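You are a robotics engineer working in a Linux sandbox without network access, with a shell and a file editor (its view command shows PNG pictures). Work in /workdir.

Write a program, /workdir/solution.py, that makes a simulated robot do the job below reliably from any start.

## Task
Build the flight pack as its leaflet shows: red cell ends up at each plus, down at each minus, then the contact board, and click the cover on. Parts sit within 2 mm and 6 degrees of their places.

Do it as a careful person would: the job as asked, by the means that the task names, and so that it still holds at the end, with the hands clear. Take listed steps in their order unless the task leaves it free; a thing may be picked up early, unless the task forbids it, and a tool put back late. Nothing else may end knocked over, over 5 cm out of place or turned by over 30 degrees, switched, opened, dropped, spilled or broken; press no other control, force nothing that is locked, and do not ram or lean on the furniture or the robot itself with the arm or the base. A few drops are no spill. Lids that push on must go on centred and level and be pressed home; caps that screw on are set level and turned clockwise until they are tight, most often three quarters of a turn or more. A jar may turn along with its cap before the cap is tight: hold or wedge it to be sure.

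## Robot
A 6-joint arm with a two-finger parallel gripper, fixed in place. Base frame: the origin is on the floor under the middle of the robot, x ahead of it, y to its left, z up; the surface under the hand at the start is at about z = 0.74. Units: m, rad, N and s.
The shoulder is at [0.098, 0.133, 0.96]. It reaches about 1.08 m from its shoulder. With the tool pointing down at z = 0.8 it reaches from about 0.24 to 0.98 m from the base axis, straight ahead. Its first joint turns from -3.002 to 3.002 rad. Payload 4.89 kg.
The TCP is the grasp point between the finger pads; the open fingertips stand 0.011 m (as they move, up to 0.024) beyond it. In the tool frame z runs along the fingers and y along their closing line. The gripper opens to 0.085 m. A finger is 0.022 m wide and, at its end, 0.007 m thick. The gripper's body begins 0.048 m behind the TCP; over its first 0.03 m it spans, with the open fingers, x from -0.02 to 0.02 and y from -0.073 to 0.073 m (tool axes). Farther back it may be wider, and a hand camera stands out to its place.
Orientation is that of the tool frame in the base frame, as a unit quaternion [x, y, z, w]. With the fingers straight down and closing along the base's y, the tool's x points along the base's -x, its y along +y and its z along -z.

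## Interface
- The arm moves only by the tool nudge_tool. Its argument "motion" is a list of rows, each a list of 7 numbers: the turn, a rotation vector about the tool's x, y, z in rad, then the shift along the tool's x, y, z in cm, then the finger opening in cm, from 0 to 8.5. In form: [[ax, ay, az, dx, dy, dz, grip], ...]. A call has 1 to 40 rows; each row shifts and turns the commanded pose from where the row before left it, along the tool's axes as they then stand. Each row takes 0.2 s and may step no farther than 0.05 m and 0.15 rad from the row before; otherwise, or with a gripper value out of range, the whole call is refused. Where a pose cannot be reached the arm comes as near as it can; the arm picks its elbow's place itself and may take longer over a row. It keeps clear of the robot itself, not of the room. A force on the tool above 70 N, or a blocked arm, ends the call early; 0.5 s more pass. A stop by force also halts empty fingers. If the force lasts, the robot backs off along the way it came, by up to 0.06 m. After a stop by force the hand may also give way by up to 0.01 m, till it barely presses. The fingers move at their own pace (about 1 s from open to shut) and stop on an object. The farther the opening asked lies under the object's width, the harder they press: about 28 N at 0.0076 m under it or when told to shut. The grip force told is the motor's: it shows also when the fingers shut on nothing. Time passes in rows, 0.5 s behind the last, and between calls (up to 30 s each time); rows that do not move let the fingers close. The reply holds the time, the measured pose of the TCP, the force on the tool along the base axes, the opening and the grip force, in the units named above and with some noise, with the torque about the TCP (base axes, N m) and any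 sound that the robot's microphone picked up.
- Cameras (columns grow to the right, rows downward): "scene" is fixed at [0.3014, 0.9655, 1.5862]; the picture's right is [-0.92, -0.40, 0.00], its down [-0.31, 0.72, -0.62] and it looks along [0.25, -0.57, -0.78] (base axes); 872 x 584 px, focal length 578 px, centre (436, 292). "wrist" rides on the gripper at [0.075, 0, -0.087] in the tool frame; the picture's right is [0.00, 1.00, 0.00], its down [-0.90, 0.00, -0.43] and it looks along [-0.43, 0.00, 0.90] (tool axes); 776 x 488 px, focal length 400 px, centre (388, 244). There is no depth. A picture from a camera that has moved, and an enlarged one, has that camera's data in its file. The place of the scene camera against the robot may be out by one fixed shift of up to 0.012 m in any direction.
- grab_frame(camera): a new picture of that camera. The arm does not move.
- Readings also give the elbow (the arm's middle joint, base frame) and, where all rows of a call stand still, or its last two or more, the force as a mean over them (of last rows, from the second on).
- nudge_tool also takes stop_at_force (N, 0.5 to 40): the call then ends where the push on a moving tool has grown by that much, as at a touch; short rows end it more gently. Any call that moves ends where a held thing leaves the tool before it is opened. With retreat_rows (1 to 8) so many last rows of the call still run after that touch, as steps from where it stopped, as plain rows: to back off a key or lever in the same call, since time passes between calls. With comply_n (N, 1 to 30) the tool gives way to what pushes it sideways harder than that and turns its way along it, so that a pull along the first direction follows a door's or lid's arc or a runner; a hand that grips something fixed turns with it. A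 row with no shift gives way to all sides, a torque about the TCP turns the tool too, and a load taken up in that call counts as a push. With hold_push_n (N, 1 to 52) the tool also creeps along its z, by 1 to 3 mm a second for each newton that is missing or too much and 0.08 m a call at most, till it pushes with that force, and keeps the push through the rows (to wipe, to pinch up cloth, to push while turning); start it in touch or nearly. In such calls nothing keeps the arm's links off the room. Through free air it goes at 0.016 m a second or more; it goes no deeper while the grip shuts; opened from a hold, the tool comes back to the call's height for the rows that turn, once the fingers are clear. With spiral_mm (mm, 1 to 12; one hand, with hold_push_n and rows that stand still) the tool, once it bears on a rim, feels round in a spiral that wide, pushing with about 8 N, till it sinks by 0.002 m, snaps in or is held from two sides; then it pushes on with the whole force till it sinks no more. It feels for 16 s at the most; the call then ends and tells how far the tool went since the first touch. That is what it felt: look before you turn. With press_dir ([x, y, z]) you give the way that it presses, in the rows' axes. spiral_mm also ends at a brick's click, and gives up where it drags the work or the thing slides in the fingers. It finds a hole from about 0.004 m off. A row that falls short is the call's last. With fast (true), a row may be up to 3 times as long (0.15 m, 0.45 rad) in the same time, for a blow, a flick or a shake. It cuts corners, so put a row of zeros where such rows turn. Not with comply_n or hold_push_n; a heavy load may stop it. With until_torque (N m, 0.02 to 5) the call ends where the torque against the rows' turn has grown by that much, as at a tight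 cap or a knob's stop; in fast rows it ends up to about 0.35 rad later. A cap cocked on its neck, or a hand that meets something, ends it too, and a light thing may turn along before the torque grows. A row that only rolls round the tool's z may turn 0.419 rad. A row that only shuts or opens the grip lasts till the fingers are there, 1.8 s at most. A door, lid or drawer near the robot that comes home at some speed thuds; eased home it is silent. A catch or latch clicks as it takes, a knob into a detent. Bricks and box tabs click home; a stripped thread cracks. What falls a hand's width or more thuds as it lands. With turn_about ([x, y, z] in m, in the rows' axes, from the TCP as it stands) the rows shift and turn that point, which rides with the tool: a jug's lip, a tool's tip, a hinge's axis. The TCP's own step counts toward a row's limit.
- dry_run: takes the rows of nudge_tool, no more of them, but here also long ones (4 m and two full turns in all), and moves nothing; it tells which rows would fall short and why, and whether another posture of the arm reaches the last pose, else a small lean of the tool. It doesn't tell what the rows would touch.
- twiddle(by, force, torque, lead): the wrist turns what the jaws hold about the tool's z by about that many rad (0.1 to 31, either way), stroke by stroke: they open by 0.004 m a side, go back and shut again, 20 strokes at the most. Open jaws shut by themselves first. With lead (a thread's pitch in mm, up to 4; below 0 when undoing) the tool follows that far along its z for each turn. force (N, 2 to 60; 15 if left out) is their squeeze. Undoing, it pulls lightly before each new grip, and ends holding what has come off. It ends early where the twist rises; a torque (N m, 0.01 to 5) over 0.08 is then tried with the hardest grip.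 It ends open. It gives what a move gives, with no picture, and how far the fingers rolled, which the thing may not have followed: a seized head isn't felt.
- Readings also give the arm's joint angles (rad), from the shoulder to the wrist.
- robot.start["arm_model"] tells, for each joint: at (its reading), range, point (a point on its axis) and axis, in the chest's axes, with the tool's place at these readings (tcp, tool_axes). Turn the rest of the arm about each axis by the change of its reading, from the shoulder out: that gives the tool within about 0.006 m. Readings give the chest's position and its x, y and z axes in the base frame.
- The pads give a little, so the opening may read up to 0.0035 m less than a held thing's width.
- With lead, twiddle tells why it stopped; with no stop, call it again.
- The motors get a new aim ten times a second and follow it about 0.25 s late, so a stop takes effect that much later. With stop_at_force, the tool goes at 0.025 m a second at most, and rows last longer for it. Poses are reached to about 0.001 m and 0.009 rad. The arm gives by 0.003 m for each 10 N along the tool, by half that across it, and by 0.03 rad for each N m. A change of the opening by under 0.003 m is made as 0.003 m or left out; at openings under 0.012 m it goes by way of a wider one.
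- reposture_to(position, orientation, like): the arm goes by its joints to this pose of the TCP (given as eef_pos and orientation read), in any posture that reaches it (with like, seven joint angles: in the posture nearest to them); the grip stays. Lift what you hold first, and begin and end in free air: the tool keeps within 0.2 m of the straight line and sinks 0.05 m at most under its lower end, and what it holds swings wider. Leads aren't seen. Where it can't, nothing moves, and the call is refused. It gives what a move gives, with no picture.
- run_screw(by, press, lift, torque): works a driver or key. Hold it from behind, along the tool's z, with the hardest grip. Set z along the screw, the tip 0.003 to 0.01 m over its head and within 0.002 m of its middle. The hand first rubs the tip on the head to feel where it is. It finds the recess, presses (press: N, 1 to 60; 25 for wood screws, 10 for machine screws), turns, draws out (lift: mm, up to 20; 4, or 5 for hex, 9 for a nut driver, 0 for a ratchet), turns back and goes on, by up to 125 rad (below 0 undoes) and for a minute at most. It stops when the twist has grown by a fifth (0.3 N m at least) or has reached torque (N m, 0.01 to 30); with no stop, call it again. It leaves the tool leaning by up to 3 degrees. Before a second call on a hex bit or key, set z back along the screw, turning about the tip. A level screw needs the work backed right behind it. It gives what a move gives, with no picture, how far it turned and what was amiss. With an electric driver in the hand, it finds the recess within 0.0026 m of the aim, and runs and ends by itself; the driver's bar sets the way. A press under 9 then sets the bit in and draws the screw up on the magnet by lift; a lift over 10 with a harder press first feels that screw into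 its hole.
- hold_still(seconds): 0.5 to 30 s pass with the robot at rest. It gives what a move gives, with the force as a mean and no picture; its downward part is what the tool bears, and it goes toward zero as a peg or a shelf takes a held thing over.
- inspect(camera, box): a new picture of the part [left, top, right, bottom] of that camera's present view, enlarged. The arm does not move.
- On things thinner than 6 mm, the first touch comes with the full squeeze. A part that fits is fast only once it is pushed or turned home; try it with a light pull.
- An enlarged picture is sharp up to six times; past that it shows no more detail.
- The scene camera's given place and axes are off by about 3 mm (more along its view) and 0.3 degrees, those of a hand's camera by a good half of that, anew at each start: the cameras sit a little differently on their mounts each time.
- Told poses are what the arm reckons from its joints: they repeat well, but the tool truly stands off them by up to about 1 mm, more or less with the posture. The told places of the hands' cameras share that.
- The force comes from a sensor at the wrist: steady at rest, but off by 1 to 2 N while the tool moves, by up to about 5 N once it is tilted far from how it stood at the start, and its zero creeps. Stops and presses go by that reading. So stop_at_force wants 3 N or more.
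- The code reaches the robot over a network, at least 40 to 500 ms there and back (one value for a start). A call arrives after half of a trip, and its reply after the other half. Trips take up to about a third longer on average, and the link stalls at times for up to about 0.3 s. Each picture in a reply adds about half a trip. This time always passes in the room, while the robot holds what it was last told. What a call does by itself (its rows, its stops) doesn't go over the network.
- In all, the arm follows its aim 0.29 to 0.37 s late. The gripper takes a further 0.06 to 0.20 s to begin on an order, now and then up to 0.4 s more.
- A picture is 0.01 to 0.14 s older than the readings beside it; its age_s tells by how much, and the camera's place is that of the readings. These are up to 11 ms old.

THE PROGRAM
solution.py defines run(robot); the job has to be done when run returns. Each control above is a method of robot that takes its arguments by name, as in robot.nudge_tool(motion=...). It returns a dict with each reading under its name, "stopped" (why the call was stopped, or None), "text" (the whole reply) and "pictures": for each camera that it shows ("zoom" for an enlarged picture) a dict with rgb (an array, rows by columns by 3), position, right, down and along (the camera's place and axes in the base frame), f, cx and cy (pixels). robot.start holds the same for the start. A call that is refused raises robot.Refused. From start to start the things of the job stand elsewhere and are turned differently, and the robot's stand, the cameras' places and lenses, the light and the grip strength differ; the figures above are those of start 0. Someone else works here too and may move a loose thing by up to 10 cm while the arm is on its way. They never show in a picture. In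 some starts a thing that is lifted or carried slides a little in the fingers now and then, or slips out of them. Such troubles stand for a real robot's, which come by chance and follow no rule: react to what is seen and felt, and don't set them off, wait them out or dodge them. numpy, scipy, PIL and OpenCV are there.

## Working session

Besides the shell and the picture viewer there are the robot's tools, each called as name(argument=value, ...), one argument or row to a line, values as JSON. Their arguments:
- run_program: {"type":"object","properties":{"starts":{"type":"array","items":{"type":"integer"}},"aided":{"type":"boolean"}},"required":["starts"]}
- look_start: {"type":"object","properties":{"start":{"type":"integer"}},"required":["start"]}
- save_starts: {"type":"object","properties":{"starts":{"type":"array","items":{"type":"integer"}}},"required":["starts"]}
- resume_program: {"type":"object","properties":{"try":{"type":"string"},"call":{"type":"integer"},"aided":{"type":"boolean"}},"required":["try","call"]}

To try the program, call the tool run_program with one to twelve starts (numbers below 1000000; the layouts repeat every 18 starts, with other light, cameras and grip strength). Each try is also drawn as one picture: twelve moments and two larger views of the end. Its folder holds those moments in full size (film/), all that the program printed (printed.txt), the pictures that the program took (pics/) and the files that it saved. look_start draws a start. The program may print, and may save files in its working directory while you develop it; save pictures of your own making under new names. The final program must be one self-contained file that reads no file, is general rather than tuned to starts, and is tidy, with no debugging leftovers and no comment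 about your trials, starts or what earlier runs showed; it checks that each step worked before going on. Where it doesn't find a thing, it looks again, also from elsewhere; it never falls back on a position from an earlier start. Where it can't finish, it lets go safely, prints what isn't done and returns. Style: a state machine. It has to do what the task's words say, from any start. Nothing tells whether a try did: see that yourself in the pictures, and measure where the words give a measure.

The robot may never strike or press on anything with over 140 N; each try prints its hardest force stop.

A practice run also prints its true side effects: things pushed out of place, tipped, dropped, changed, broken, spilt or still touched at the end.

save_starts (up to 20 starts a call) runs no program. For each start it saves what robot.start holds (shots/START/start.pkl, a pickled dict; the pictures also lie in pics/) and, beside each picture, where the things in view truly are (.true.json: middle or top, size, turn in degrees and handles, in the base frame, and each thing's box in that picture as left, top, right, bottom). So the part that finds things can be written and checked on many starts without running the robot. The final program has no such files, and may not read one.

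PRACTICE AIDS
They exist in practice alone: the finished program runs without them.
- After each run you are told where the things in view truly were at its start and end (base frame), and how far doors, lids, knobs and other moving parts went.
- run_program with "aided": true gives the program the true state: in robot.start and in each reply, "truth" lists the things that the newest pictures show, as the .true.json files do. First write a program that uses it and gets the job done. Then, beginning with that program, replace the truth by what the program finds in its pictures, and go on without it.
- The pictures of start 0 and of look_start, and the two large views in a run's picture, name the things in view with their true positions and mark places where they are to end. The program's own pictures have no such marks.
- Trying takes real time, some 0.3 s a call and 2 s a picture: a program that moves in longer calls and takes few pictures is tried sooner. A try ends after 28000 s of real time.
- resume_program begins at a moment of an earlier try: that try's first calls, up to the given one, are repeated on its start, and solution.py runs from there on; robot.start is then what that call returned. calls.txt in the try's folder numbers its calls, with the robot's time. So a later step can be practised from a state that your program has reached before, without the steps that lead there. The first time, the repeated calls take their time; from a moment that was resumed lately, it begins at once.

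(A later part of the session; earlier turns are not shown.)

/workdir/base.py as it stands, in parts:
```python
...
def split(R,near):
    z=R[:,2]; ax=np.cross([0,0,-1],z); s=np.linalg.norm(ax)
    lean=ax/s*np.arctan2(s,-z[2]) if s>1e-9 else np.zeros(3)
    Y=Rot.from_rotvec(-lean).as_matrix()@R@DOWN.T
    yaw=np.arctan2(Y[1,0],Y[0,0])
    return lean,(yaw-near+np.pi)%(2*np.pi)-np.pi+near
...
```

```bash
cd /workdir && cat src/p2_vision.py src/dev.py build.py
```

```text
# ---------------------------------------------------------------------------- pictures

WRIST_MOUNT = Pose([0.075, 0, -0.0874], turn(-25.5 * DEG * Y) @ turn(90 * DEG * Z))

# Weights of red, green and blue that make one kind of surface stand out.
TINTS = {
    "cell": (1, -2, 1),
    "red": (1, 0, -1),
    "green": (-1, 2, -1),
    "white": (1 / 3, 1 / 3, 1 / 3),
}


class Camera:
    """What is known of a camera's errors: those of its told pose, and those of its mount."""

    def __init__(self):
        self.told_shift = np.zeros(3)
        self.told_turn = np.eye(3)
        self.mount = Pose()


class View:
    """One picture with its geometry. open is 1 where nothing known stands in the way."""

    def __init__(self, picture, camera):
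        self.rgb = cv2.GaussianBlur(np.asarray(picture["rgb"], np.float32), (0, 0), 0.7)
        self.size = np.array(self.rgb.shape[1::-1])
        self.focal = picture["f"]
        self.centre = np.array([picture["cx"], picture["cy"]]) - 0.5
        u, _, v = np.linalg.svd(np.array([picture[axis] for axis in ("right", "down", "along")]).T)
        self.told = Pose(picture["position"], u @ v)
        self.camera = camera
        self.layers = {}
        self.open = np.ones(self.rgb.shape[:2], np.float32)

    @property
    def nominal(self):
        return Pose(self.told.p - self.camera.told_shift, self.camera.told_turn.T @ self.told.R)

    @property
    def pose(self):
        return self.nominal @ self.camera.mount

    @property
    def tool(self):
        """For a wrist picture: the pose of the tool, with more digits than the arm tells."""
        return self.nominal @ WRIST_MOUNT.inverse()

    def project(self, points):
        """The pixels of points, and how many pixels a metre covers there."""
        local = self.pose.local(points)
        scale = self.focal / np.maximum(local[..., 2], 1e-3)
        return local[..., :2] * scale[..., None] + self.centre, scale

    def silhouette(self, corners, margin=0):
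        """The pixels that a convex body covers, widened by a margin of pixels."""
        image = np.zeros(self.open.shape, np.uint8)
        if self.pose.local(corners)[:, 2].min() > 0.01:
            hull = cv2.convexHull(np.round(self.project(corners)[0]).astype(np.int32))
            cv2.fillConvexPoly(image, hull, 1)
            cv2.polylines(image, [hull], True, 1, 2 * margin + 1)
        return image > 0

    def hide(self, corners, margin=3):
        self.open[self.silhouette(corners, margin)] = 0

    def tint(self, name):
        """How strongly each pixel shows a tint, in grey levels."""
        if name not in self.layers:
            if name == "dark":
                self.layers[name] = -60 * np.log(self.tint("white") + 8)
            else:
                self.layers[name] = self.rgb @ np.array(TINTS[name], np.float32)
        return self.layers[name]

    def share(self, name):
        """A tint as a share of the pixel's brightness, so that the exposure drops out."""
        return self.tint(name) / (3 * self.tint("white") + 40)

    @staticmethod
    def read(image, pixels):
        """The image at these pixels; zero outside of it."""
        flat = np.clip(pixels, -9, 2e4).astype(np.float32).reshape(-1, 2)
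        padded = np.pad(flat, ((0, -len(flat) % 1024), (0, 0))).reshape(-1, 1024, 2)
        values = cv2.remap(image, padded, None, cv2.INTER_LINEAR)
        return values.ravel()[:len(flat)].reshape(pixels.shape[:-1])

    def sample(self, image, points):
        """The image where these points show, and whether each is in open view."""
        pixels = self.project(points)[0]
        return self.read(image, pixels), self.read(self.open, pixels) > 0.999


def ramp(values, low, high):
    return np.clip((values - low) / (high - low), 0, 1).astype(np.float32)


def plane_grid(x_range, y_range, z, pitch):
    x, y = np.meshgrid(np.arange(*x_range, pitch), np.arange(*y_range, pitch), indexing="ij")
    return np.stack([x, y, np.full_like(x, z)], axis=-1)


def mosaic(views, images, points):
    """The mean of the views' images at these points, and how many views show each."""
    total, count = 0.0, 0.0
    for view, image in zip(views, images):
        values, seen = view.sample(image, points)
        total, count = total + values * seen, count + seen
    return (total / np.maximum(count, 1)).astype(np.float32), count


def best_match(image, grid, pattern, half_length):
    """The level pose at which a flat pattern(x, y) correlates best with an image on a grid."""
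    pitch = grid[0, 1, 1] - grid[0, 0, 1]
    radius = int(half_length / pitch) + 1
    u, v = np.mgrid[-radius:radius + 1, -radius:radius + 1] * pitch
    best = (-np.inf, None)
    for yaw in np.arange(-180, 0, 5) * DEG:
        values, inside = pattern(u * np.cos(yaw) + v * np.sin(yaw), v * np.cos(yaw) - u * np.sin(yaw))
        window = (inside / inside.sum()).astype(np.float32)
        kernel = ((values - values[inside].mean()) / values[inside].std() * window).astype(np.float32)
        mean, square, product = (cv2.filter2D(a, -1, k, borderType=cv2.BORDER_REPLICATE)
                                 for a, k in ((image, window), (image ** 2, window), (image, kernel)))
        score = product / np.sqrt(np.maximum(square - mean ** 2, 0) + 0.01)
        index = np.unravel_index(score.argmax(), score.shape)
        if score[index] > best[0]:
            best = (score[index], Pose(grid[index], turn(yaw * Z)))
    return best


# ---------------------------------------------------------------------------- outlines

# Points on an edge, its direction there, and the direction in which a tint falls across it.
Edge = namedtuple("Edge", "points along falling tint")


def line_edge(start, end, falling, tint, spacing=4 * MM):
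    start, end = np.array(start, float), np.array(end, float)
    points = np.linspace(start, end, max(3, int(np.linalg.norm(end - start) / spacing)))
    return Edge(points, np.tile(unit(end - start), (len(points), 1)), np.tile(falling, (len(points), 1)), tint)


def arc_edge(middle, radius, sign, tint, around=0.0, spread=np.pi, count=16):
    """Part of a circle about z; the tint falls outward if sign is 1 and inward if it is -1."""
    angles = around + spread * np.linspace(-1, 1, 2 * count + 1)[1::2]
    outward = np.stack([np.cos(angles), np.sin(angles), 0 * angles], axis=1)
    return Edge(middle + radius * outward, np.cross(Z, outward), sign * outward, tint)


def side_edge(half, z, outward, sign, tint, middle=0.0, spacing=4 * MM):
    """One side of a level rectangle, without its round corners."""
    along = np.cross(Z, outward)
    centre = middle + outward * (np.abs(outward[:2]) @ half) + z * Z
    reach = along * (np.abs(along[:2]) @ half - 4 * MM)
    return line_edge(centre - reach, centre + reach, sign * outward, tint, spacing)


def keep(edge, wanted):
    return Edge(edge.points[wanted], edge.along[wanted], edge.falling[wanted], edge.tint)


SIDES = (X, Y, -X, -Y)


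def cell_outline(eye):
    distance, azimuth = np.hypot(eye[0], eye[1]), np.arctan2(eye[1], eye[0])
    near = np.arccos(min(1.0, CELL_RADIUS / max(distance, 1e-6)))
    rim = CELL_RADIUS - 0.2 * MM
    edges = []
    if near > 0.3:
        for side in (heading(azimuth - near), heading(azimuth + near)):
            edges.append(line_edge(CELL_RADIUS * side - 33 * MM * Z, CELL_RADIUS * side + 28 * MM * Z,
                                   side, "cell"))
    for end, disc in ((1, 4.2 * MM), (-1, 9.0 * MM)):
        middle = end * (CELL_HALF - 0.3 * MM) * Z
        facing = end * unit(eye - middle)[2]
        if facing > 0:
            arc = arc_edge(middle, rim, 1, "cell", azimuth + np.pi, np.pi - near - 0.1, 12)
            if facing > 0.35:
                edges.append(arc_edge(end * CELL_HALF * Z, disc, -1, "cell", count=12))
        elif near > 0.3:
            arc = arc_edge(middle, rim, 1, "cell", azimuth, near - 0.1, 10)
        else:
            continue
        edges.append(arc._replace(falling=arc.falling + end * Z))
    return edges


def standing_cell_outline(foot):
    """The outline of a cell without the part below foot (along its z, or against it if negative)."""
    direction, hidden = np.sign(foot), abs(foot)
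    return lambda eye: [keep(edge, direction * edge.points[:, 2] > hidden - CELL_HALF)
                        for edge in cell_outline(eye)]


def socket_rim(socket):
    return arc_edge(SOCKETS[socket] - 0.7 * MM * Z, 10.9 * MM, 1, "dark")


def case_outline(empty_sockets):
    def outline(eye):
        edges = [socket_rim(socket) for socket in empty_sockets]
        for outward in SIDES:
            rims = [(np.abs(outward[:2]) @ half - eye @ outward, half, z)
                    for half, z in ((STEP_HALF, 0.0), (CASE_HALF, LEDGE_Z))]
            if rims[1][0] > 0:
                _, half, z = max(rims, key=lambda rim: rim[0] / (eye[2] - rim[2]))
                edges.append(side_edge(half, z, outward, 1, "red"))
        return edges
    return outline


def board_outline(eye):
    edges = []
    for outward in SIDES:
        facing = eye @ outward > np.abs(outward[:2]) @ BOARD_HALF
        edges.append(side_edge(BOARD_HALF, -BOARD_THICKNESS * facing, outward, 1, "green"))
        for pad_x in (-49.2 * MM, 49.2 * MM):
            edges.append(side_edge(np.array([21, 21]) * MM, 0.2 * MM, outward, -1, "green", pad_x * X))
    for middle, half in (BLOCK, PLUG):
        edges = [keep(edge, ~behind_box(edge.points, eye, middle, half + 1.2 * MM)) for edge in edges]
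    return edges


def cover_outline(eye):
    edges = []
    for outward in SIDES:
        spacing = 4 * MM if outward[1] else 2 * MM
        edges.append(side_edge(LABEL_HALF, 0, outward, -1, "white", spacing=spacing))
        if eye @ outward < np.abs(outward[:2]) @ COVER_HALF:
            edges.append(side_edge(COVER_HALF - 0.2 * MM, -0.4 * MM, outward, 1, "white", spacing=2 * spacing))
    return edges


# ---------------------------------------------------------------------------- fitting

# Model points, the pixels found for them, the edge's normal there, and pixels per metre.
Matches = namedtuple("Matches", "points pixels normals scale found")
Fit = namedtuple("Fit", "pose support")


def match_edges(view, edges, pose, reach):
    """Looks for each edge point across its edge, as far as reach to either side."""
    points, along, falling = (np.concatenate([edge[i] for edge in edges]) for i in range(3))
    tints = np.concatenate([[edge.tint] * len(edge.points) for edge in edges])
    pixels, scale = view.project(pose.world(points))
    along, falling = (view.project(pose.world(points + 1e-4 * step))[0] - pixels for step in (along, falling))
    along = unit(along)
    normals = np.stack([along[:, 1], -along[:, 0]], axis=1)
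    normals *= np.sign((normals * falling).sum(axis=1, keepdims=True))
    steps = np.linspace(-1, 1, 21)
    spans = np.maximum(reach * scale, 5.0)[:, None] * normals
    rays = pixels[:, None] + steps[:, None] * spans[:, None]
    seen = view.read(view.open, rays).min(axis=1) > 0.999
    profile = np.zeros(rays.shape[:2])
    for tint in set(tints):
        own = tints == tint
        profile[own] = np.mean([view.read(view.tint(tint), rays[own] + shift * along[own, None])
                                for shift in (-1.5, 0, 1.5)], axis=0)
    fall = -ndimage.gaussian_filter1d(profile, 1.0, axis=1, order=1, mode="nearest")
    peak = np.clip((fall * (1 - 0.5 * steps ** 2)).argmax(axis=1), 1, len(steps) - 2)
    rows = np.arange(len(peak))
    before, at, after = (fall[rows, peak + i] for i in (-1, 0, 1))
    fraction = np.clip(0.5 * (after - before) / np.maximum(2 * at - before - after, 1e-6), -1, 1)
    contrast = profile[rows, np.maximum(peak - 4, 0)] - profile[rows, np.minimum(peak + 4, len(steps) - 1)]
    found = (contrast > 14) & (at >= np.maximum(before, after))
    pixels = pixels + (steps[peak] + fraction * (steps[1] - steps[0]))[:, None] * spans
    return Matches(*(part[seen] for part in (points, pixels, normals, scale, found)))


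def misfit(view, matches, pose):
    """How far each matched point lies from the edge that was found, in metres."""
    apart = view.project(pose.world(matches.points))[0] - matches.pixels
    return (apart * matches.normals).sum(axis=1) / matches.scale


def fit_outline(views, outline, guess, slack, reaches, camera=None):
    """Fits a pose to pictures, searching ever closer to the outline (reaches, in mm).

    slack tells how far the pose may be from the guess, in mm along and degrees about its axes.
    With a camera, six more numbers do so for that camera's mount, which is then fitted too.
    The support is the share of the outline in view that lies on an edge of the pictures.
    """
    slack = np.maximum(slack, 1e-3) * np.resize([MM, MM, MM, DEG, DEG, DEG], len(slack))
    mount = camera.mount if camera else None

    def pose_at(change):
        if camera:
            camera.mount = mount.nudged(change[6:] * slack[6:])
        return guess.nudged(change[:6] * slack[:6])

    def errors(change):
        pose = pose_at(change)
        return np.concatenate([misfit(view, m, pose) for view, m in zip(views, matches)])

    change = np.zeros(len(slack))
    for reach in np.array(reaches) * MM:
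        pose = pose_at(change)
        matches = [match_edges(view, outline(pose.local(view.pose.p)), pose, reach) for view in views]
        found = np.concatenate([m.found for m in matches])
        if found.sum() < 8:
            return Fit(pose, 0.0)
        noise = np.hypot(0.12 * MM, 0.35 / np.concatenate([m.scale for m in matches]))
        error = errors(change)
        slopes = np.stack([(errors(change + step) - error) / 1e-3 for step in 1e-3 * np.eye(len(slack))], axis=1)
        start = change
        for width in np.geomspace(reach / 2, reach / 8, 8):
            left = error + slopes @ (change - start)
            spread = np.maximum(width, noise)
            weight = found / (1 + (left / (1.5 * spread)) ** 2) ** 2 / (2 * spread) ** 2
            normal = slopes.T @ (weight[:, None] * slopes) + np.eye(len(slack))
            change = change - np.linalg.solve(normal, slopes.T @ (weight * left) + change)
    on_edge = found & (np.abs(errors(change)) < np.maximum(3 * noise, reach / 2))
    return Fit(pose_at(change), on_edge.mean())


import pickle as _pickle, traceback as _tb
class _Logger:
    def __init__(s, robot):
        s._r = robot; s.Refused = robot.Refused; s.start = robot.start; s.log = [('start', {}, s._strip(robot.start))]
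        s.truth = robot.start.get('truth')
    def _strip(s, rep):
        rep = dict(rep)
        rep['pictures'] = {k: {a: b for a, b in p.items() if a != 'rgb'} for k, p in rep.get('pictures', {}).items()}
        return rep
    def __getattr__(s, name):
        def call(**kw):
            rep = getattr(s._r, name)(**kw)
            s.log.append((name, kw, s._strip(rep)))
            if name not in ('grab_frame', 'inspect') and (rep.get('stopped') or 'ound' in rep['text'] or 'eard' in rep['text']):
                print('   [%d %s] %s | %s' % (len(s.log) - 1, name, rep.get('stopped'), [l for l in rep['text'].split('\n') if l.split(':')[0] not in ('time_s','orientation','joint angles','elbow','chest position','chest axes','wrist_torque',"joints allow a turn about the tool's z of")]))
            return rep
        return call
_run = run
def run(robot):
    r = _Logger(robot)
    try:
        _run(r)
    except Exception:
        print(_tb.format_exc())
    finally:
        _pickle.dump(r.log, open('log.pkl', 'wb'))
import glob,sys
s=''.join(open(f).read() for f in sorted(glob.glob('/workdir/src/p*.py'))).rstrip()+'\n'
open('/workdir/sol.py','w').write(s)
for a in sys.argv[1:]:
    if a!='lib': s+='\n\n'+open('/workdir/src/%s.py'%a).read()
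if 'lib' not in sys.argv: open('/workdir/solution.py','w').write(s)
```

```bash
cd /workdir && cat src/p3_find.py
```

```text
# ---------------------------------------------------------------------------- finding things

def match_case(view):
    """A rough pose of the case from the pattern of its sockets, or None."""
    def pattern(x, y):
        holes = np.min([np.hypot(x - socket[0], y - socket[1]) for socket in SOCKETS], axis=0)
        return ramp(holes, 8 * MM, 13 * MM), (np.abs(x) < 80 * MM) & (np.abs(y) < 25 * MM)

    grid = plane_grid((0.2, 1.0), (-0.8, 0.9), BENCH_Z + CASE_HEIGHT, 2 * MM)
    brightness, seen = view.sample(view.tint("dark") / -60, grid)
    if not seen.any():
        return None
    score, pose = best_match(np.where(seen, brightness, np.median(brightness[seen])), grid, pattern, 0.09)
    return pose if score > 0.65 else None


def by_marks(view, case):
    """The case's pose turned so that its first column is the one marked plus, or None."""
    spots = np.array([[x, 0, z] for x, z in ((0, 0), (3, 0), (-3, 0), (0, 3), (0, -3))]) * MM
    wall = np.sign(case.local(view.pose.p)[1]) * CASE_HALF[1] * Y + MARK_Z * Z
    marks = SOCKETS[::2, :1] * X + wall
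    plus = np.median(view.sample(view.share("red"), case.world(marks[:, None] + spots))[0], axis=1) > 0.1
    votes = int(plus[::2].sum()) - int(plus[1::2].sum())
    return None if votes == 0 else case if votes > 0 else case @ HALF_TURN


def patch_grid(case, z, pitch):
    return plane_grid(case.p[0] + PATCH[0], case.p[1] + PATCH[1], z, pitch)


def off_bench(view):
    """How far each pixel's red share and cell share lie from those of the bare bench."""
    if "off bench" not in view.layers:
        colour = np.stack([view.share("red"), view.share("cell")], axis=-1)
        bluish = (colour[..., 0] < -0.06) & (np.abs(colour[..., 1] + 0.03) < 0.05) & (view.open > 0)
        view.layers["off bench"] = colour - (np.median(colour[bluish], axis=0) if bluish.any() else 0)
    return view.layers["off bench"]


def bench_likeness(view):
    return 1 - ramp(np.linalg.norm(off_bench(view) / (0.075, 0.04), axis=-1), 0.7, 1.3)


def cell_likeness(view):
    return ramp(off_bench(view)[..., 1] - np.clip(view.share("red"), 0, 0.1), 0.06, 0.12)


def cell_hull(cell, margin=0.0):
    ring = arc_edge(0, CELL_RADIUS + margin, 1, "cell").points
    return cell.world(np.concatenate([ring + end * (CELL_HALF + margin) * Z for end in (-1, 1)]))


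def stands(cell):
    return abs(cell.R[2, 2]) > np.cos(12 * DEG)


def cell_at(middle, axis):
    """A cell's pose with its y level."""
    level = unit(np.cross(Z, axis)) if np.hypot(axis[0], axis[1]) > 1e-6 else Y
    return Pose(middle, np.stack([np.cross(level, axis), level, axis], axis=1))


def at_rest(cell):
    """A fitted pose made exact where the cell plainly stands, or lies on the bench."""
    axis = cell.R[:, 2]
    if abs(axis[2]) > np.cos(2 * DEG):
        return cell_at(cell.p, np.sign(axis[2]) * Z)
    if abs(axis[2]) < np.sin(3 * DEG) and abs(cell.p[2] - BENCH_Z - CELL_RADIUS) < 2 * MM:
        return cell_at([*cell.p[:2], BENCH_Z + CELL_RADIUS], unit(axis * (1, 1, 0)))
    return cell_at(cell.p, axis)


def fit_cell(views, guess, slack, reaches):
    outline = standing_cell_outline(np.sign(guess.R[2, 2]) * 20 * MM) if stands(guess) else cell_outline
    pose, support = fit_outline(views, outline, guess, slack, reaches)
    return Fit(at_rest(pose), support)


def red_end_forward(views, cell):
    """The cell with its z towards its red end; an end that can't be seen is the lower one."""
    ring = arc_edge(0, 7.5 * MM, 1, "red", count=8).points
    upward = cell.R[:, 2] * (1 if cell.R[2, 2] >= 0 else -1)
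    cell = cell_at(cell.p, upward)
    images = [ramp(view.share("red"), 0.08, 0.2) for view in views]
    upper, lower = (mosaic(views, images, cell.world(ring + end * 33.5 * MM * Z))[0].mean() for end in (1, -1))
    return cell if upper > max(0.6 * lower, 0.2) else cell_at(cell.p, -upward)


def cell_guesses(views, evidence, case):
    """For each peak of the views' summed evidence a standing, a lying and a leaning cell; best first."""
    pitch = 4 * MM
    grid = patch_grid(case, BENCH_Z + 2.5 * MM, pitch)[:, :, None] + pitch * np.arange(22)[:, None] * Z
    volume = sum(view.read(cv2.GaussianBlur(image, (0, 0), 3), view.project(grid)[0])
                 for view, image in zip(views, evidence))

    def best_line(middles, axes, span):
        lines = middles[:, None] + np.linspace(*span, 7)[:, None] * MM * axes[:, None]
        scores = ndimage.map_coordinates(volume, ((lines - grid[0, 0, 0]) / pitch).T, order=1).mean(axis=0)
        scores[lines[..., 2].min(axis=1) < BENCH_Z + 6 * MM] = 0
        return scores.max(), cell_at(middles[scores.argmax()], axes[scores.argmax()])

    around = np.array([[x, y, 0] for x in range(-28, 29, 4) for y in range(-28, 29, 4)]) * MM
    beside = around[np.abs(around).max(axis=1) < 9 * MM]
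    level = np.array([heading(yaw) for yaw in np.arange(0, 360, 10) * DEG])
    slanted = np.concatenate([level * np.cos(rise) + np.sin(rise) * Z for rise in np.arange(0, 70, 13) * DEG])
    slanted, slides = np.repeat(slanted, 9, axis=0), np.tile(np.linspace(-28, 28, 9) * MM, len(slanted))
    groups = []
    for peak in grid[(volume == ndimage.maximum_filter(volume, 5)) & (volume > 0.9)]:
        foot = np.array([*peak[:2], BENCH_Z])
        groups.append([
            best_line(foot + beside + (CELL_HALF + 3 * MM) * Z, np.tile(Z, (len(beside), 1)), (-10, 28)),
            best_line(np.tile(foot + around + CELL_RADIUS * Z, (18, 1)),
                      np.repeat(level[:18], len(around), axis=0), (-30, 30)),
            best_line(peak + slides[:, None] * slanted, slanted, (-30, 30))])
    groups.sort(key=lambda group: -max(score for score, _ in group))
    return [[cell for score, cell in group if score > 0.7] for group in groups]


def find_cells(views, case, known):
    """The cells in the pictures other than the known ones. Each takes up the pixels it explains."""
    evidence = [(cell_likeness(view) - bench_likeness(view) - ramp(-off_bench(view)[..., 1], 0.05, 0.09))
                * view.open for view in views]
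    inside = np.array([[x, y, z] for x, y in ((5, 0), (-5, 0), (0, 5), (0, -5)) for z in range(-30, 31, 6)]) * MM

    def explain(cell):
        for view, image in zip(views, evidence):
            image[view.silhouette(cell_hull(cell), 2) & (image > 0)] = 0

    def backed(cell):
        points = cell.world(inside)
        if stands(cell):
            points = points[points[:, 2] > points[:, 2].min() + 20 * MM]
        shares = np.sort([view.sample(image, points)[0].mean() for view, image in zip(views, evidence)])
        apart = all(np.linalg.norm(cell.p - other.p) > 15 * MM for other in known + cells)
        return apart and shares[-2] > 0.15 and shares.sum() > 0.7

    def fitted(guess):
        tilt = 0.5 if stands(guess) else 8
        return fit_cell(views, red_end_forward(views, guess), [5, 5, 5, tilt, tilt, 0], [8, 6, 4, 3])

    cells = []
    for cell in known:
        explain(cell)
    for least_support in (0.7, 0.45):
        for group in cell_guesses(views, evidence, case):
            fits = [fitted(guess) for guess in group if backed(guess)]
            fits = [fit for fit in fits if fit.support > least_support and backed(fit.pose)]
            if fits:
                cells.append(red_end_forward(views, max(fits, key=lambda fit: fit.support).pose))
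                explain(cells[-1])
    return cells


def best_in_views(views, images, grid, pattern):
    """The best match of a pattern in each view, best first."""
    matches = []
    for view, image in zip(views, images):
        values, seen = view.sample(image, grid)
        if seen.any():
            matches.append((*best_match(np.where(seen, values, np.median(values[seen])), grid, pattern, 0.11), view))
    return sorted(matches, key=lambda match: -match[0])


def find_board(views, case):
    """The board's pose, or None. Its green frame is matched in single views and fitted in all."""
    def pattern(x, y):
        on_board = (np.abs(x) < BOARD_HALF[0]) & (np.abs(y) < BOARD_HALF[1])
        frame = on_board & ((np.abs(x) > 70 * MM) | (np.abs(y) > 21 * MM))
        return frame.astype(float), (np.abs(x) < 98 * MM) & (np.abs(y) < 36 * MM)

    images = [cv2.GaussianBlur(ramp(view.share("green"), 0.08, 0.25), (0, 0), 1.2) for view in views]
    fits = []
    for _, match, view in best_in_views(views, images, patch_grid(case, BENCH_Z + 19 * MM, 3 * MM), pattern)[:3]:
        sight = (view.pose.p - match.p) / (view.pose.p[2] - match.p[2])
        for rise, roll in ((0, 0), (-15, 0), (18, 0), (-3, -22), (-3, 22)):
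            guess = match.shifted(sight * rise * MM).nudged([0, 0, 0, roll * DEG, 0, 0])
            fits.append(fit_outline(views, board_outline, guess, [6, 6, 8, 12, 5, 4], [9, 6, 4, 3]))
    board, support = max(fits, key=lambda fit: fit.support, default=(None, 0))
    if support < 0.45:
        return None
    board = max((board, board @ HALF_TURN), key=lambda pose: plug_redness(views, pose))
    return board if plug_redness(views, board) > 0.12 else None


def plug_redness(views, board):
    top = board.world(PLUG[0] + CORNERS * PLUG[1] * (0.4, 0.5, 0) + PLUG[1] * Z)
    return mosaic(views, [view.share("red") for view in views], top)[0].mean()


def find_cover(views, case):
    """The cover's pose, or None, from its dark label on the white top."""
    def pattern(x, y):
        label = (np.abs(x) < LABEL_HALF[0]) & (np.abs(y) < LABEL_HALF[1])
        text = (np.abs(x) < 54 * MM) & (np.abs(y) < 11 * MM)
        return 1.0 - label, (np.abs(x) < COVER_HALF[0]) & (np.abs(y) < COVER_HALF[1]) & ~text

    images = [view.tint("dark") / -60 for view in views]
    fits = []
    for _, match, view in best_in_views(views, images, patch_grid(case, BENCH_Z + COVER_HEIGHT, 3 * MM), pattern)[:4]:
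        sight = (view.pose.p - match.p) / (view.pose.p[2] - match.p[2])
        for rise in (0, 15):
            fits.append(fit_outline(views, cover_outline, match.shifted(sight * rise * MM),
                                    [6, 6, 6, 5, 3, 4], [9, 6, 4, 3]))
    cover, support = max(fits, key=lambda fit: fit.support, default=(None, 0))
    return by_text(views, cover) if support > 0.55 else None


def by_text(views, cover):
    """The cover's pose turned so that its text reads along x: the first line is the longer one."""
    def overhang(pose):
        ends = np.array([[side * x, y, 0] for side in (-1, 1) for x in (49.5, 51, 52.5) for y in range(3, 10)]) * MM
        return mosaic(views, [view.tint("white") for view in views], pose.world(ends))[0].mean()

    return max((cover, cover @ HALF_TURN), key=overhang)
```

```bash
cd /workdir && ls runs/012_start0 runs/012_start0/film; wc runs/012_start0/printed.txt; cut -c1-260 runs/012_start0/printed.txt | head -60; cat rp.py
```

```text
runs/012_start0:
calls.txt
film
film.png
log.pkl
pics
printed.txt
solution.py

runs/012_start0/film:
00_0s.png
01_24s.png
02_41s.png
03_77s.png
04_105s.png
05_140s.png
06_170s.png
07_216s.png
08_272s.png
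09_343s.png
10_407s.png
11_489s.png
  163  2202 11054 runs/012_start0/printed.txt
survey 12 True True
plan cell 0 True [0.478 0.466 0.775] 0.0 0.0
close 0.841 [ 1.19 -0.2  -0.03] False
grip 20.9 [ 0.024 -0.022 -0.115] [0.  0.6 0. ]
held 1.0 [0.139 0.136 0.066] [ 0.216  0.323 -0.   ]
hover [ 3.000e-02 -4.100e-01  4.925e+01]
lowered 1.25 1.0 [-0.1  0.3 -0.7]
cover 0.099 [-2.49 -0.4   0.32] 0.466
contact board 0.0 [ 1.2   0.55 -0.17] 0.298
0 0.967 0.0 1.0 | 1 0.0 0.875 -1.0 | 2 0.0 1.0 -1.0 | 3 0.0 0.938 -1.0 | 4 0.0 0.938 -1.0 | 5 0.0 1.0 -1.0 | 6 0.0 0.938 -1.0 | 7 0.0 1.0 -1.0 | 8 0.0 1.0 -1.0 | 9 0.0 0.938 -1.0 | 10 0.0 1.0 -1.0 | 11 0.0 1.0 -1.0 | case [596.87 409.85 790.  ] -90.08 [0]
plan cell 1 True [0.637 0.254 0.775] 0.316 0.021
close 0.909 [ 0.625 -0.032 -0.001] False
grip 20.9 [ 0.044 -0.405  0.692] [ 0.3  0.2 -0.3]
held 0.975 [0.351 0.16  0.49 ] [ 0.134 -0.027  0.   ]
hover [2.000e-02 4.600e-01 4.967e+01]
lowered 22.47 21.91 [ 0.2  0.1 -1.2]
cover 0.106 [-2.52  1.57  0.81] 0.668
contact board 0.0 [ 0.49 -1.22 -0.1 ] 0.693
0 0.9 0.0 1.0 | 1 0.833 0.0 1.0 | 2 0.0 1.0 -1.0 | 3 0.0 1.0 -1.0 | 4 0.0 1.0 -1.0 | 5 0.0 0.75 -1.0 | 6 0.0 0.938 -1.0 | 7 0.0 0.938 -1.0 | 8 0.0 1.0 -1.0 | 9 0.0 0.812 -1.0 | 10 0.0 1.0 -1.0 | 11 0.0 1.0 -1.0 | case [596.85 409.79 790.  ] -90.06 [0, 1]
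plan cell 2 True [0.563 0.251 0.782] 0.0 0.0
close 0.75 [ 0.558 -0.27  -0.143] False
grip 20.9 [-0.31   0.103  0.598] [-0.7  0.2  0.3]
held 0.727 [-0.084  0.063  0.506] [-0.011 -0.425 -0.   ]
hover [ 0.37 -0.39 49.77]
lowered 0.767 1.0 [-0.4  0.  -1. ]
cover 0.085 [-2.83  1.55  0.45] 0.927
contact board 0.05 [ 0.652 -0.325 -0.174] 0.573
0 0.833 0.0 1.0 | 1 0.9 0.0 1.0 | 2 0.938 0.0 -1.0 | 3 0.0 0.812 -1.0 | 4 0.0 1.0 -1.0 | 5 0.0 0.938 -1.0 | 6 0.0 1.0 -1.0 | 7 0.0 0.938 -1.0 | 8 0.0 1.0 -1.0 | 9 0.0 0.938 -1.0 | 10 0.0 0.938 -1.0 | 11 0.0 0.938 -1.0 | case [596.85 409.96 790.  ] -90.09 [0, 1
plan cell 3 True [0.509 0.251 0.782] 0.316 0.021
close 0.75 [ 0.92  -0.143 -0.15 ] False
grip 20.9 [-0.543 -0.409 -0.643] [-0.2  0.5 -0.1]
held 0.719 [ 0.191 -0.022  0.555] [-0.04  -0.255 -0.   ]
hover [ 0.06 -0.18 49.96]
lowered 22.26 22.11 [-0.6 -0.1 -1.5]
cover 0.106 [-2.57  1.34  0.77] 0.642
contact board 0.094 [ 1.44 -0.51 -0.31] 0.731
0 0.867 0.438 1.0 | 1 0.833 0.0 1.0 | 2 0.875 0.438 -1.0 | 3 0.938 0.0 -1.0 | 4 0.0 0.938 -1.0 | 5 0.0 1.0 -1.0 | 6 0.0 0.875 -1.0 | 7 0.0 1.0 -1.0 | 8 0.0 1.0 -1.0 | 9 0.0 1.0 -1.0 | 10 0.0 1.0 -1.0 | 11 0.0 0.875 -1.0 | case [596.8  409.83 790.  ] -90.06 [0,
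plan cell 4 True [0.685 0.619 0.774] 0.0 0.0
close 0.864 [0.762 0.218 0.013] False
grip 20.9 [-0.207  0.165 -0.159] [-0.6  0.5 -0.3]
held 0.725 [-0.073 -0.014  0.562] [ 0.012  0.353 -0.   ]
hover [-0.22 -0.05 49.6 ]
lowered 0.796 1.0 [ 0.5  0.3 -0.5]
cover 0.085 [-2.81  1.37  0.82] 0.828
contact board 0.075 [ 0.928 -0.269 -0.227] 0.648
0 0.933 0.0 1.0 | 1 0.967 0.0 1.0 | 2 0.969 0.0 -1.0 | 3 0.875 0.0 -1.0 | 4 1.0 0.0 1.0 | 5 0.0 0.812 -1.0 | 6 0.0 1.0 -1.0 | 7 0.0 1.0 -1.0 | 8 0.0 0.938 -1.0 | 9 0.0 1.0 -1.0 | 10 0.0 0.938 -1.0 | 11 0.0 0.875 -1.0 | case [596.87 409.97 790.  ] -90.05 [0, 1,
plan cell 5 True [0.541 0.664 0.781] 0.316 0.021
close 0.909 [ 0.545 -0.128 -0.053] False
grip 20.9 [ 0.889  0.138 -0.042] [-0.3 -0.2  0.4]
held 0.744 [ 0.858 -0.009  0.007] [ 0.136  0.744 -0.   ]
hover [ 0.54  0.32 49.83]
lowered 22.12 22.4 [-0.5  0.1 -0.8]
cover 0.106 [-2.18  0.43  1.36] 1.28
contact board 0.081 [ 0.73  -0.383 -0.63 ] 0.894
0 0.9 0.0 1.0 | 1 0.833 0.0 1.0 | 2 0.938 0.0 -1.0 | 3 0.781 0.0 -1.0 | 4 0.933 0.0 1.0 | 5 0.933 0.0 1.0 | 6 0.0 1.0 -1.0 | 7 0.0 0.938 -1.0 | 8 0.0 1.0 -1.0 | 9 0.0 1.0 -1.0 | 10 0.0 1.0 -1.0 | 11 0.0 1.0 -1.0 | case [596.71 409.72 790.  ] -90.1 [0, 1, 2, 3,
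plan cell 6 True [0.456 0.545 0.783] 0.0 0.0
close 0.833 [ 0.871 -0.283 -0.112] False
grip 20.9 [-0.188 -0.147  0.006] [0.1 0.7 0.1]
held 0.75 [-0.067  0.068  0.974] [-0.06   0.022 -0.   ]
hover [ 0.11  0.36 49.79]
"""helpers for offline work on logged runs"""
import pickle,glob,cv2,numpy as np,json
import sol
from sol import *
def load(run):
    log=pickle.load(open('runs/%s/log.pkl'%run,'rb'))
    files=sorted(glob.glob('runs/%s/pics/*.png'%run)); k=0
    class Lazy(dict):
        def __missing__(s,key):
            if key=='rgb': return cv2.imread(s['file'])[...,::-1].copy()
            raise KeyError(key)
    for name,kw,rep in log:
        for cam in sorted(rep['pictures']):
            assert cam in files[k],(cam,files[k])
            rep['pictures'][cam]=Lazy(rep['pictures'][cam],file=files[k]); k+=1
    return log
class Replay:
    class Refused(Exception): pass
    class End(BaseException): pass
    def __init__(s,run,strict=True):
        s.log=load(run); s.start=s.log[0][2]; s.i=0; s.strict=strict
    def __getattr__(s,name):
        def call(**kw):
            s.i+=1
            if s.i>=len(s.log): raise s.End()
            n,k,rep=s.log[s.i]
            if n!=name: print('DIVERGED',s.i,n,name); raise s.End()
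            return rep
        return call
def overlay(view,items,reach=1.5,up=1):
    im=np.clip(view.rgb*(0.6+0.4*view.open[...,None]),0,255).astype(np.uint8)
    im=cv2.resize(im,None,fx=up,fy=up,interpolation=cv2.INTER_CUBIC)
    for outline,pose in items:
        m=match_edges(view,outline(pose.local(view.pose.p)),pose,reach*MM)
        if not len(m.points): continue
        e=misfit(view,m,pose); px=view.project(pose.world(m.points))[0]
        for p,f,ee,sc in zip(px,m.found,e,m.scale):
            ok=f and abs(ee)<3*np.hypot(0.12*MM,0.35/sc)
            cv2.circle(im,tuple(int(round(c)) for c in ((p+.5)*up-.5)*16),20,(0,255,0) if ok else (255,255,0) if f else (255,0,255),-1,cv2.LINE_AA,4)
    return im
def sheet(ims,cols=2,scale=1.0,out='tmp/a.png'):
    h=max(i.shape[0] for i in ims);w=max(i.shape[1] for i in ims)
    ims=[np.dstack([i]*3) if i.ndim==2 else i for i in ims]
    ims=[np.pad(i,((0,h-i.shape[0]),(0,w-i.shape[1]),(0,0))) for i in ims]
    while len(ims)%cols: ims.append(ims[0]*0)
    M=np.vstack([np.hstack(ims[k:k+cols]) for k in range(0,len(ims),cols)])
    cv2.imwrite(out,cv2.resize(M,None,fx=scale,fy=scale,interpolation=cv2.INTER_AREA)[...,::-1])
def views_of(run):
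    """all wrist views of a run, through an Arm"""
    r=Replay(run); arm=Arm(r); out=[]
    for i,(n,k,rep) in enumerate(r.log):
        if n=='nudge_tool': arm.note(rep)
        elif n in('grab_frame','inspect') and k['camera']=='wrist':
            r.i=i-1; v=arm.look(None if n=='grab_frame' else np.zeros((1,3))); v.truth=rep.get('truth'); v.call=i; out.append(v)
    return arm,out,r
SURVEYS={s:'010_start%d'%s for s in (0,2,3,6,7,8)}|{s:'011_start%d'%s for s in (1,5,9,10,11,12,14,15)}|{s:'009_start%d'%s for s in (13,16,17)}
def survey(s):
    import os
    arm,vs,r=views_of(SURVEYS[s]); fn='tmp/cal%d.pkl'%s
    if not os.path.exists(fn):
        case=match_case(vs[0 if '011' in SURVEYS[s] else 2])
        f=fit_outline(vs[:3],case_outline(range(12)),case,[5,5,0,0,0,3,1.5,1.5,2.5,.3,.3,.3],[5,3,1.5,1,1],arm.camera)
        pickle.dump((f.pose.p,f.pose.R,arm.camera.mount.p,arm.camera.mount.R),open(fn,'wb'))
    a=pickle.load(open(fn,'rb')); arm.camera.mount=Pose(*a[2:])
    return vs[4:],Pose(*a[:2]),r.start['truth'],vs[:4]
```

```bash
cd /workdir && tail -50 runs/012_start0/printed.txt | cut -c1-500
```

```text
   [202 nudge_tool] stopped in row 4: the force on the tool changed by as much as was asked; the commanded pose now lies on the row's line, as far along as the tool got | ['eef_pos: [0.597, 0.4094, 0.8395]', 'wrist_force: [-0.2, 0.3, -0.1]', 'finger_gap: 0.0502', 'gripper_force: 27.7', "stopped in row 4: the force on the tool changed by as much as was asked; the commanded pose now lies on the row's line, as far along as the tool got"]
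lowered 0.419 [-0.2  0.3 -0.1]
cover 0.142 [-0.01 -3.29 -0.59] 0.324
contact board 0.955 [ 0.183  0.625 -0.684] 0.866
plan cover None True [0.705 0.271 0.794] 0.005 0.0
close 0.976 [ 0.837 -0.2    0.708] False
grip 58.1 [-0.299 -0.075  0.619] [-0.1  1.3  0.9]
held 0.988 [-0.309 -0.081 -0.01 ] [ 0.009  0.304 -0.078]
   [217 nudge_tool] stopped in row 11: the force on the tool changed by as much as was asked; the commanded pose now lies on the row's line, as far along as the tool got | ['eef_pos: [0.5964, 0.4106, 0.8358]', 'wrist_force: [-0.1, 0.7, 0.7]', 'finger_gap: 0.0581', 'gripper_force: 27.8', "stopped in row 11: the force on the tool changed by as much as was asked; the commanded pose now lies on the row's line, as far along as the tool got"]
lowered 1.95 [-0.1  0.7  0.7] time_s: 477.5
eef_pos: [0.5964, 0.4106, 0.8358]
orientation: [-0.705, 0.71, -0.002, -0.007]
wrist_force: [-0.1, 0.7, 0.7]
wrist_torque: [-0.1, 0.04, 0.03]
finger_gap: 0.0581
gripper_force: 27.8
joint angles: [0.457, 0.618, 0.0, 1.573, 2.178, 1.58, -1.107]
elbow: [0.2781, 0.1151, 1.306]
joints allow a turn about the tool's z of: [4.014, -1.92]
chest position: [-0.0001, -0.0, 0.96]
chest axes: [[1.0, 0.0, 0.0], [0.0, 1.0, 0.0], [0.0, 0.0, 1.0]]
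stopped in row 11: the force on the tool changed by as much as was asked; the commanded pose now lies on the row's line, as far along as the tool got
   [218 nudge_tool] stopped in row 2: the force on the tool changed by as much as was asked; the commanded pose now lies on the row's line, as far along as the tool got | ['eef_pos: [0.5963, 0.4104, 0.8356]', 'wrist_force: [0.3, 1.1, 1.3]', 'finger_gap: 0.0581', 'gripper_force: 28.0', "stopped in row 2: the force on the tool changed by as much as was asked; the commanded pose now lies on the row's line, as far along as the tool got"]
lowered 1.75 [0.3 1.1 1.3] time_s: 479.0
eef_pos: [0.5963, 0.4104, 0.8356]
orientation: [-0.705, 0.71, -0.002, -0.007]
wrist_force: [0.3, 1.1, 1.3]
wrist_torque: [-0.16, 0.08, 0.02]
finger_gap: 0.0581
gripper_force: 28.0
joint angles: [0.456, 0.618, 0.0, 1.573, 2.18, 1.578, -1.108]
elbow: [0.2778, 0.1149, 1.3071]
joints allow a turn about the tool's z of: [4.014, -1.92]
chest position: [-0.0001, -0.0, 0.96]
chest axes: [[1.0, 0.0, 0.0], [0.0, 1.0, 0.0], [0.0, 0.0, 1.0]]
stopped in row 2: the force on the tool changed by as much as was asked; the commanded pose now lies on the row's line, as far along as the tool got
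lowered 1.25 [-1.6  0.1 19.9] time_s: 480.3
eef_pos: [0.5964, 0.4103, 0.8351]
orientation: [-0.705, 0.71, -0.002, -0.005]
wrist_force: [-1.6, 0.1, 19.9]
wrist_torque: [-0.16, 0.23, 0.03]
finger_gap: 0.0581
gripper_force: 28.0
joint angles: [0.456, 0.618, 0.0, 1.574, 2.185, 1.578, -1.107]
elbow: [0.2782, 0.115, 1.3061]
joints allow a turn about the tool's z of: [4.014, -1.92]
chest position: [-0.0005, -0.0003, 0.96]
chest axes: [[1.0, 0.0, 0.0004], [0.0, 1.0, 0.0003], [-0.0004, -0.0003, 1.0]]
cover 0.972 [ 0.11 -0.1   1.8 ] 0.223
The pack is built.
```

View /workdir/runs/012_start0/film.png

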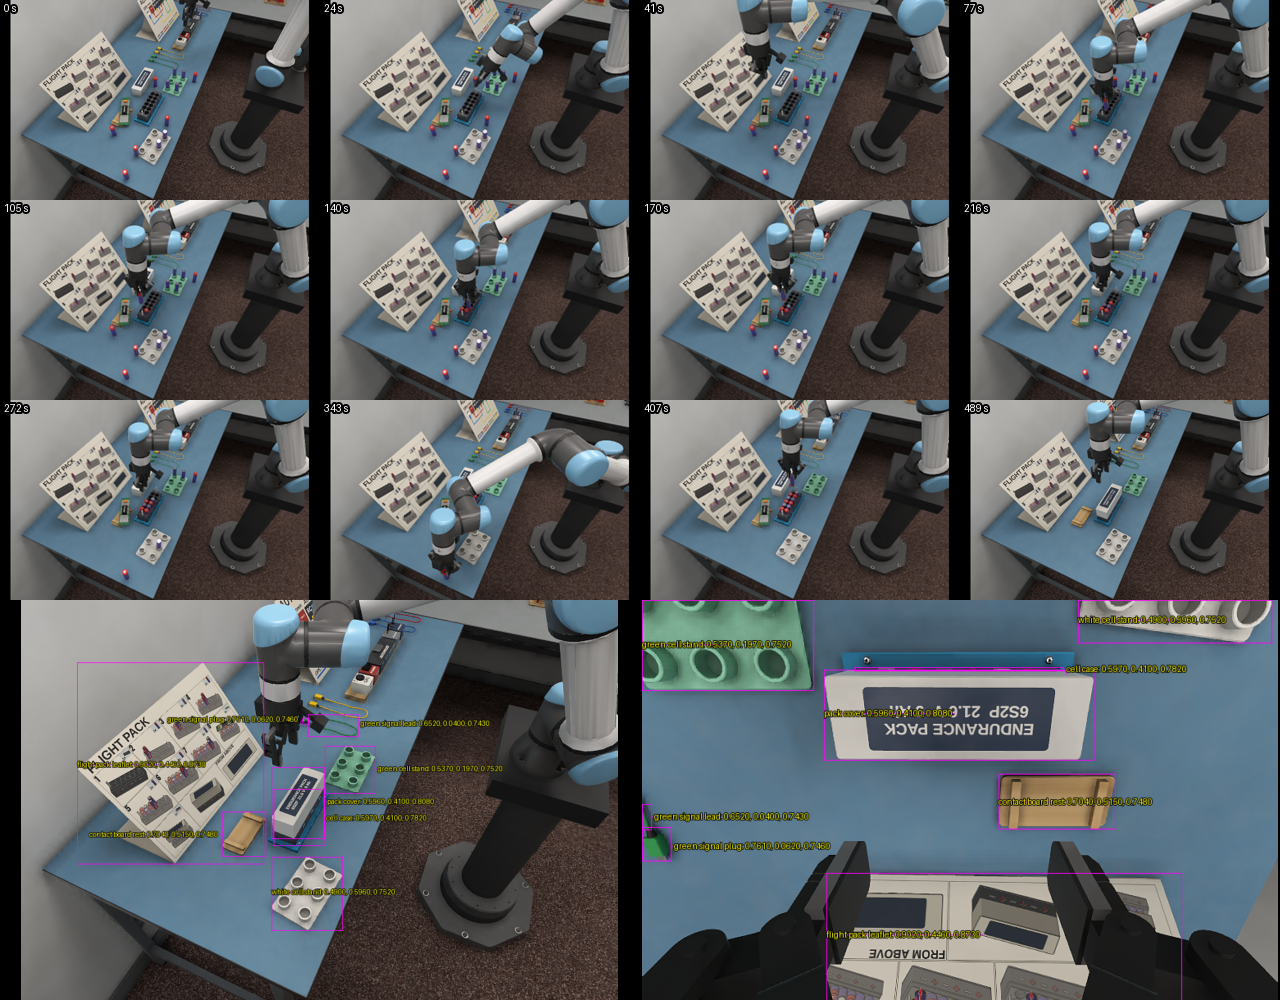

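```bash
cd /workdir && tail -14 runs/012_start0/calls.txt | cut -c1-200
cat > solution.py <<'EOF'
import numpy as np
def show(tag,r):
    print(tag,r['time_s'],r['eef_pos'],r['orientation'],r['wrist_force'],r['wrist_torque'],r['finger_gap'],r['stopped'],[l for l in r['text'].split('\n') if l.split(':')[0] not in ('time_s','orientation','joint angles','elbow','chest position','chest axes','wrist_torque','eef_pos','wrist_force','finger_gap',"joints allow a turn about the tool's z of")], [k for k in r])
def run(robot):
    show('start',robot.start)
    g=4.7
    for f in (10,20,28,36,44,52):
        r=robot.nudge_tool(motion=[[0,0,0,0,0,0,g]]*6,hold_push_n=f); show(f,r)
    r=robot.nudge_tool(motion=[[0,0,0,0,0,-0.5,g]]); show('back',r)
    r=robot.nudge_tool(motion=[[0,0,0,0,0,0,7.4]]); show('open',r)
    r=robot.nudge_tool(motion=[[0,0,0,0,0,-3,7.4]]*4); show('up',r)
    robot.grab_frame(camera='wrist')
EOF
```

```text
210 462.2 s nudge_tool
211 466.4 s nudge_tool
212 468.1 s nudge_tool
213 471.2 s nudge_tool
214 471.5 s grab_frame
215 473.2 s nudge_tool
216 474.3 s nudge_tool
217 477.5 s nudge_tool
218 479.0 s nudge_tool
219 480.3 s nudge_tool
220 482.7 s nudge_tool
221 486.6 s nudge_tool
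222 487.0 s inspect
223 488.5 s nudge_tool
```

resume_program(
  try="012_start0",
  call=217,
)

```text
start 0: the program ran to its end; ended at 497 s after 10 calls; force stops 0; side effects: none; picture: runs/013_start0/film.png
truly, at the start (base frame, m): purple lithium cell middle [0.532, 0.769, 0.775], turned 100.0 degrees; purple lithium cell middle [0.445, 0.129, 0.775], turned 6.0 degrees; purple lithium cell middle [0.463, 0.599, 0.781], turned -7.0 degrees; purple lithium cell middle [0.457, 0.545, 0.781], turned -7.0 degrees; purple lithium cell middle [0.541, 0.664, 0.781], turned 172.0 degrees; purple lithium cell middle [0.686, 0.619, 0.775], turned 20.0 degrees; purple lithium cell middle [0.51, 0.251, 0.781], turned 0.0 degrees; purple lithium cell middle [0.564, 0.251, 0.781], turned 0.0 degrees; purple lithium cell middle [0.479, 0.466, 0.775], turned -96.0 degrees; purple lithium cell middle [0.638, 0.254, 0.775], turned -154.0 degrees; purple lithium cell middle [0.51, 0.143, 0.781], turned 0.0 degrees; purple lithium cell middle [0.564, 0.143, 0.781], turned 0.0 degrees; green contact board middle [0.704, 0.486, 0.764], turned 116.0 degrees; pack cover middle [0.706, 0.271, 0.767], turned -87.0 degrees; yellow signal lead middle [0.652, -0.05, 0.743]; green signal lead middle [0.652, 0.04, 0.743]
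truly, at the end (base frame, m): pack cover middle [0.597, 0.41, 0.807], turned -90.0 degrees; cell case middle [0.597, 0.41, 0.782], turned -90.0 degrees; contact board rest middle [0.704, 0.515, 0.748], turned -90.0 degrees; white cell stand middle [0.49, 0.596, 0.752], turned -97.0 degrees; green cell stand middle [0.537, 0.197, 0.752], turned -90.0 degrees; flight pack leaflet middle [0.902, 0.446, 0.873], turned -92.0 degrees; green signal lead middle [0.652, 0.04, 0.743]
bout the tool's z of", 'chest position', 'chest axes', 'heard', 'pictures']
36 486.1 [0.597, 0.4106, 0.8269] [-0.705, 0.709, -0.004, -0.003] [-1.0, -0.4, 29.5] [-0.08, 0.13, 0.08] 0.0581 None ['mean force: [-2.88, -1.11, 29.27]', 'gripper_force: 27.8'] ['stopped', 'text', 'time_s', 'eef_pos', 'orientation', 'wrist_force', 'mean force', 'wrist_torque', 'finger_gap', 'gripper_force', 'joint angles', 'elbow', "joints allow a turn about the tool's z of", 'chest position', 'chest axes', 'pictures']
44 488.2 [0.5971, 0.4106, 0.8094] [-0.705, 0.709, -0.004, -0.002] [-1.5, -0.1, 28.0] [-0.15, 0.1, 0.08] 0.0581 None ['mean force: [-1.53, -0.1, 29.3]', 'gripper_force: 28.3'] ['stopped', 'text', 'time_s', 'eef_pos', 'orientation', 'wrist_force', 'mean force', 'wrist_torque', 'finger_gap', 'gripper_force', 'joint angles', 'elbow', "joints allow a turn about the tool's z of", 'chest position', 'chest axes', 'pictures']
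52 490.4 [0.5975, 0.4108, 0.8057] [-0.705, 0.709, -0.002, 0.001] [-7.2, -1.2, 51.3] [-0.05, 0.29, 0.08] 0.0585 None ['mean force: [-5.6, -0.72, 45.09]', 'gripper_force: 27.9'] ['stopped', 'text', 'time_s', 'eef_pos', 'orientation', 'wrist_force', 'mean force', 'wrist_torque', 'finger_gap', 'gripper_force', 'joint angles', 'elbow', "joints allow a turn about the tool's z of", 'chest position', 'chest axes', 'pictures']
back 491.6 [0.5975, 0.4108, 0.8057] [-0.706, 0.708, -0.003, 0.001] [-4.5, 0.9, 40.4] [-0.22, 0.2, 0.0] 0.0585 None ['gripper_force: 27.6'] ['stopped', 'text', 'time_s', 'eef_pos', 'orientation', 'wrist_force', 'wrist_torque', 'finger_gap', 'gripper_force', 'joint angles', 'elbow', "joints allow a turn about the tool's z of", 'chest position', 'chest axes', 'pictures']
open 494.4 [0.5975, 0.4108, 0.8058] [-0.706, 0.708, -0.003, 0.001] [0.1, 0.7, -0.3] [-0.09, 0.05, 0.0] 0.0741 None ['mean force: [0.19, 0.76, -0.07]', 'gripper_force: 0.2'] ['stopped', 'text', 'time_s', 'eef_pos', 'orientation', 'wrist_force', 'mean force', 'wrist_torque', 'finger_gap', 'gripper_force', 'joint angles', 'elbow', "joints allow a turn about the tool's z of", 'chest position', 'chest axes', 'pictures']
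up 496.1 [0.5961, 0.41, 0.9068] [-0.706, 0.708, -0.001, -0.002] [0.4, 0.0, -0.6] [-0.01, 0.06, 0.02] 0.0741 None ['gripper_force: 0.1'] ['stopped', 'text', 'time_s', 'eef_pos', 'orientation', 'wrist_force', 'wrist_torque', 'finger_gap', 'gripper_force', 'joint angles', 'elbow', "joints allow a turn about the tool's z of", 'chest position', 'chest axes', 'pictures']
```

```bash
cd /workdir && cut -c1-330 runs/013_start0/printed.txt | head -5
```

```text
start 477.5 [0.5965, 0.4107, 0.836] [-0.705, 0.71, -0.002, -0.007] [-0.1, 0.7, 0.7] [-0.1, 0.04, 0.03] 0.0581 stopped in row 11: the force on the tool changed by as much as was asked; the commanded pose now lies on the row's line, as far along as the tool got ['gripper_force: 28.4', "stopped in row 11: the force on the tool chan
10 479.6 [0.5963, 0.4105, 0.8357] [-0.705, 0.71, -0.001, -0.006] [0.7, 1.4, 8.0] [-0.16, 0.17, 0.03] 0.0581 None ['mean force: [-0.14, 0.78, 7.47]', 'gripper_force: 27.6'] ['stopped', 'text', 'time_s', 'eef_pos', 'orientation', 'wrist_force', 'mean force', 'wrist_torque', 'finger_gap', 'gripper_force', 'joint angles', 'elbow', "
20 481.8 [0.5965, 0.4106, 0.8355] [-0.705, 0.71, -0.002, -0.005] [-0.9, 0.5, 18.2] [-0.17, 0.26, 0.02] 0.0581 None ['mean force: [-1.37, 0.33, 17.35]', 'gripper_force: 28.2'] ['stopped', 'text', 'time_s', 'eef_pos', 'orientation', 'wrist_force', 'mean force', 'wrist_torque', 'finger_gap', 'gripper_force', 'joint angles', 'elbow'
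28 483.9 [0.597, 0.4102, 0.834] [-0.705, 0.71, -0.004, -0.004] [-2.8, -0.7, 27.2] [-0.23, 0.2, 0.03] 0.0581 None ['mean force: [-2.49, -0.65, 25.5]', 'gripper_force: 28.1', 'heard: snap'] ['stopped', 'text', 'time_s', 'eef_pos', 'orientation', 'wrist_force', 'mean force', 'wrist_torque', 'finger_gap', 'gripper_force', 'joint ang
36 486.1 [0.597, 0.4106, 0.8269] [-0.705, 0.709, -0.004, -0.003] [-1.0, -0.4, 29.5] [-0.08, 0.13, 0.08] 0.0581 None ['mean force: [-2.88, -1.11, 29.27]', 'gripper_force: 27.8'] ['stopped', 'text', 'time_s', 'eef_pos', 'orientation', 'wrist_force', 'mean force', 'wrist_torque', 'finger_gap', 'gripper_force', 'joint angles', 'elbo
```

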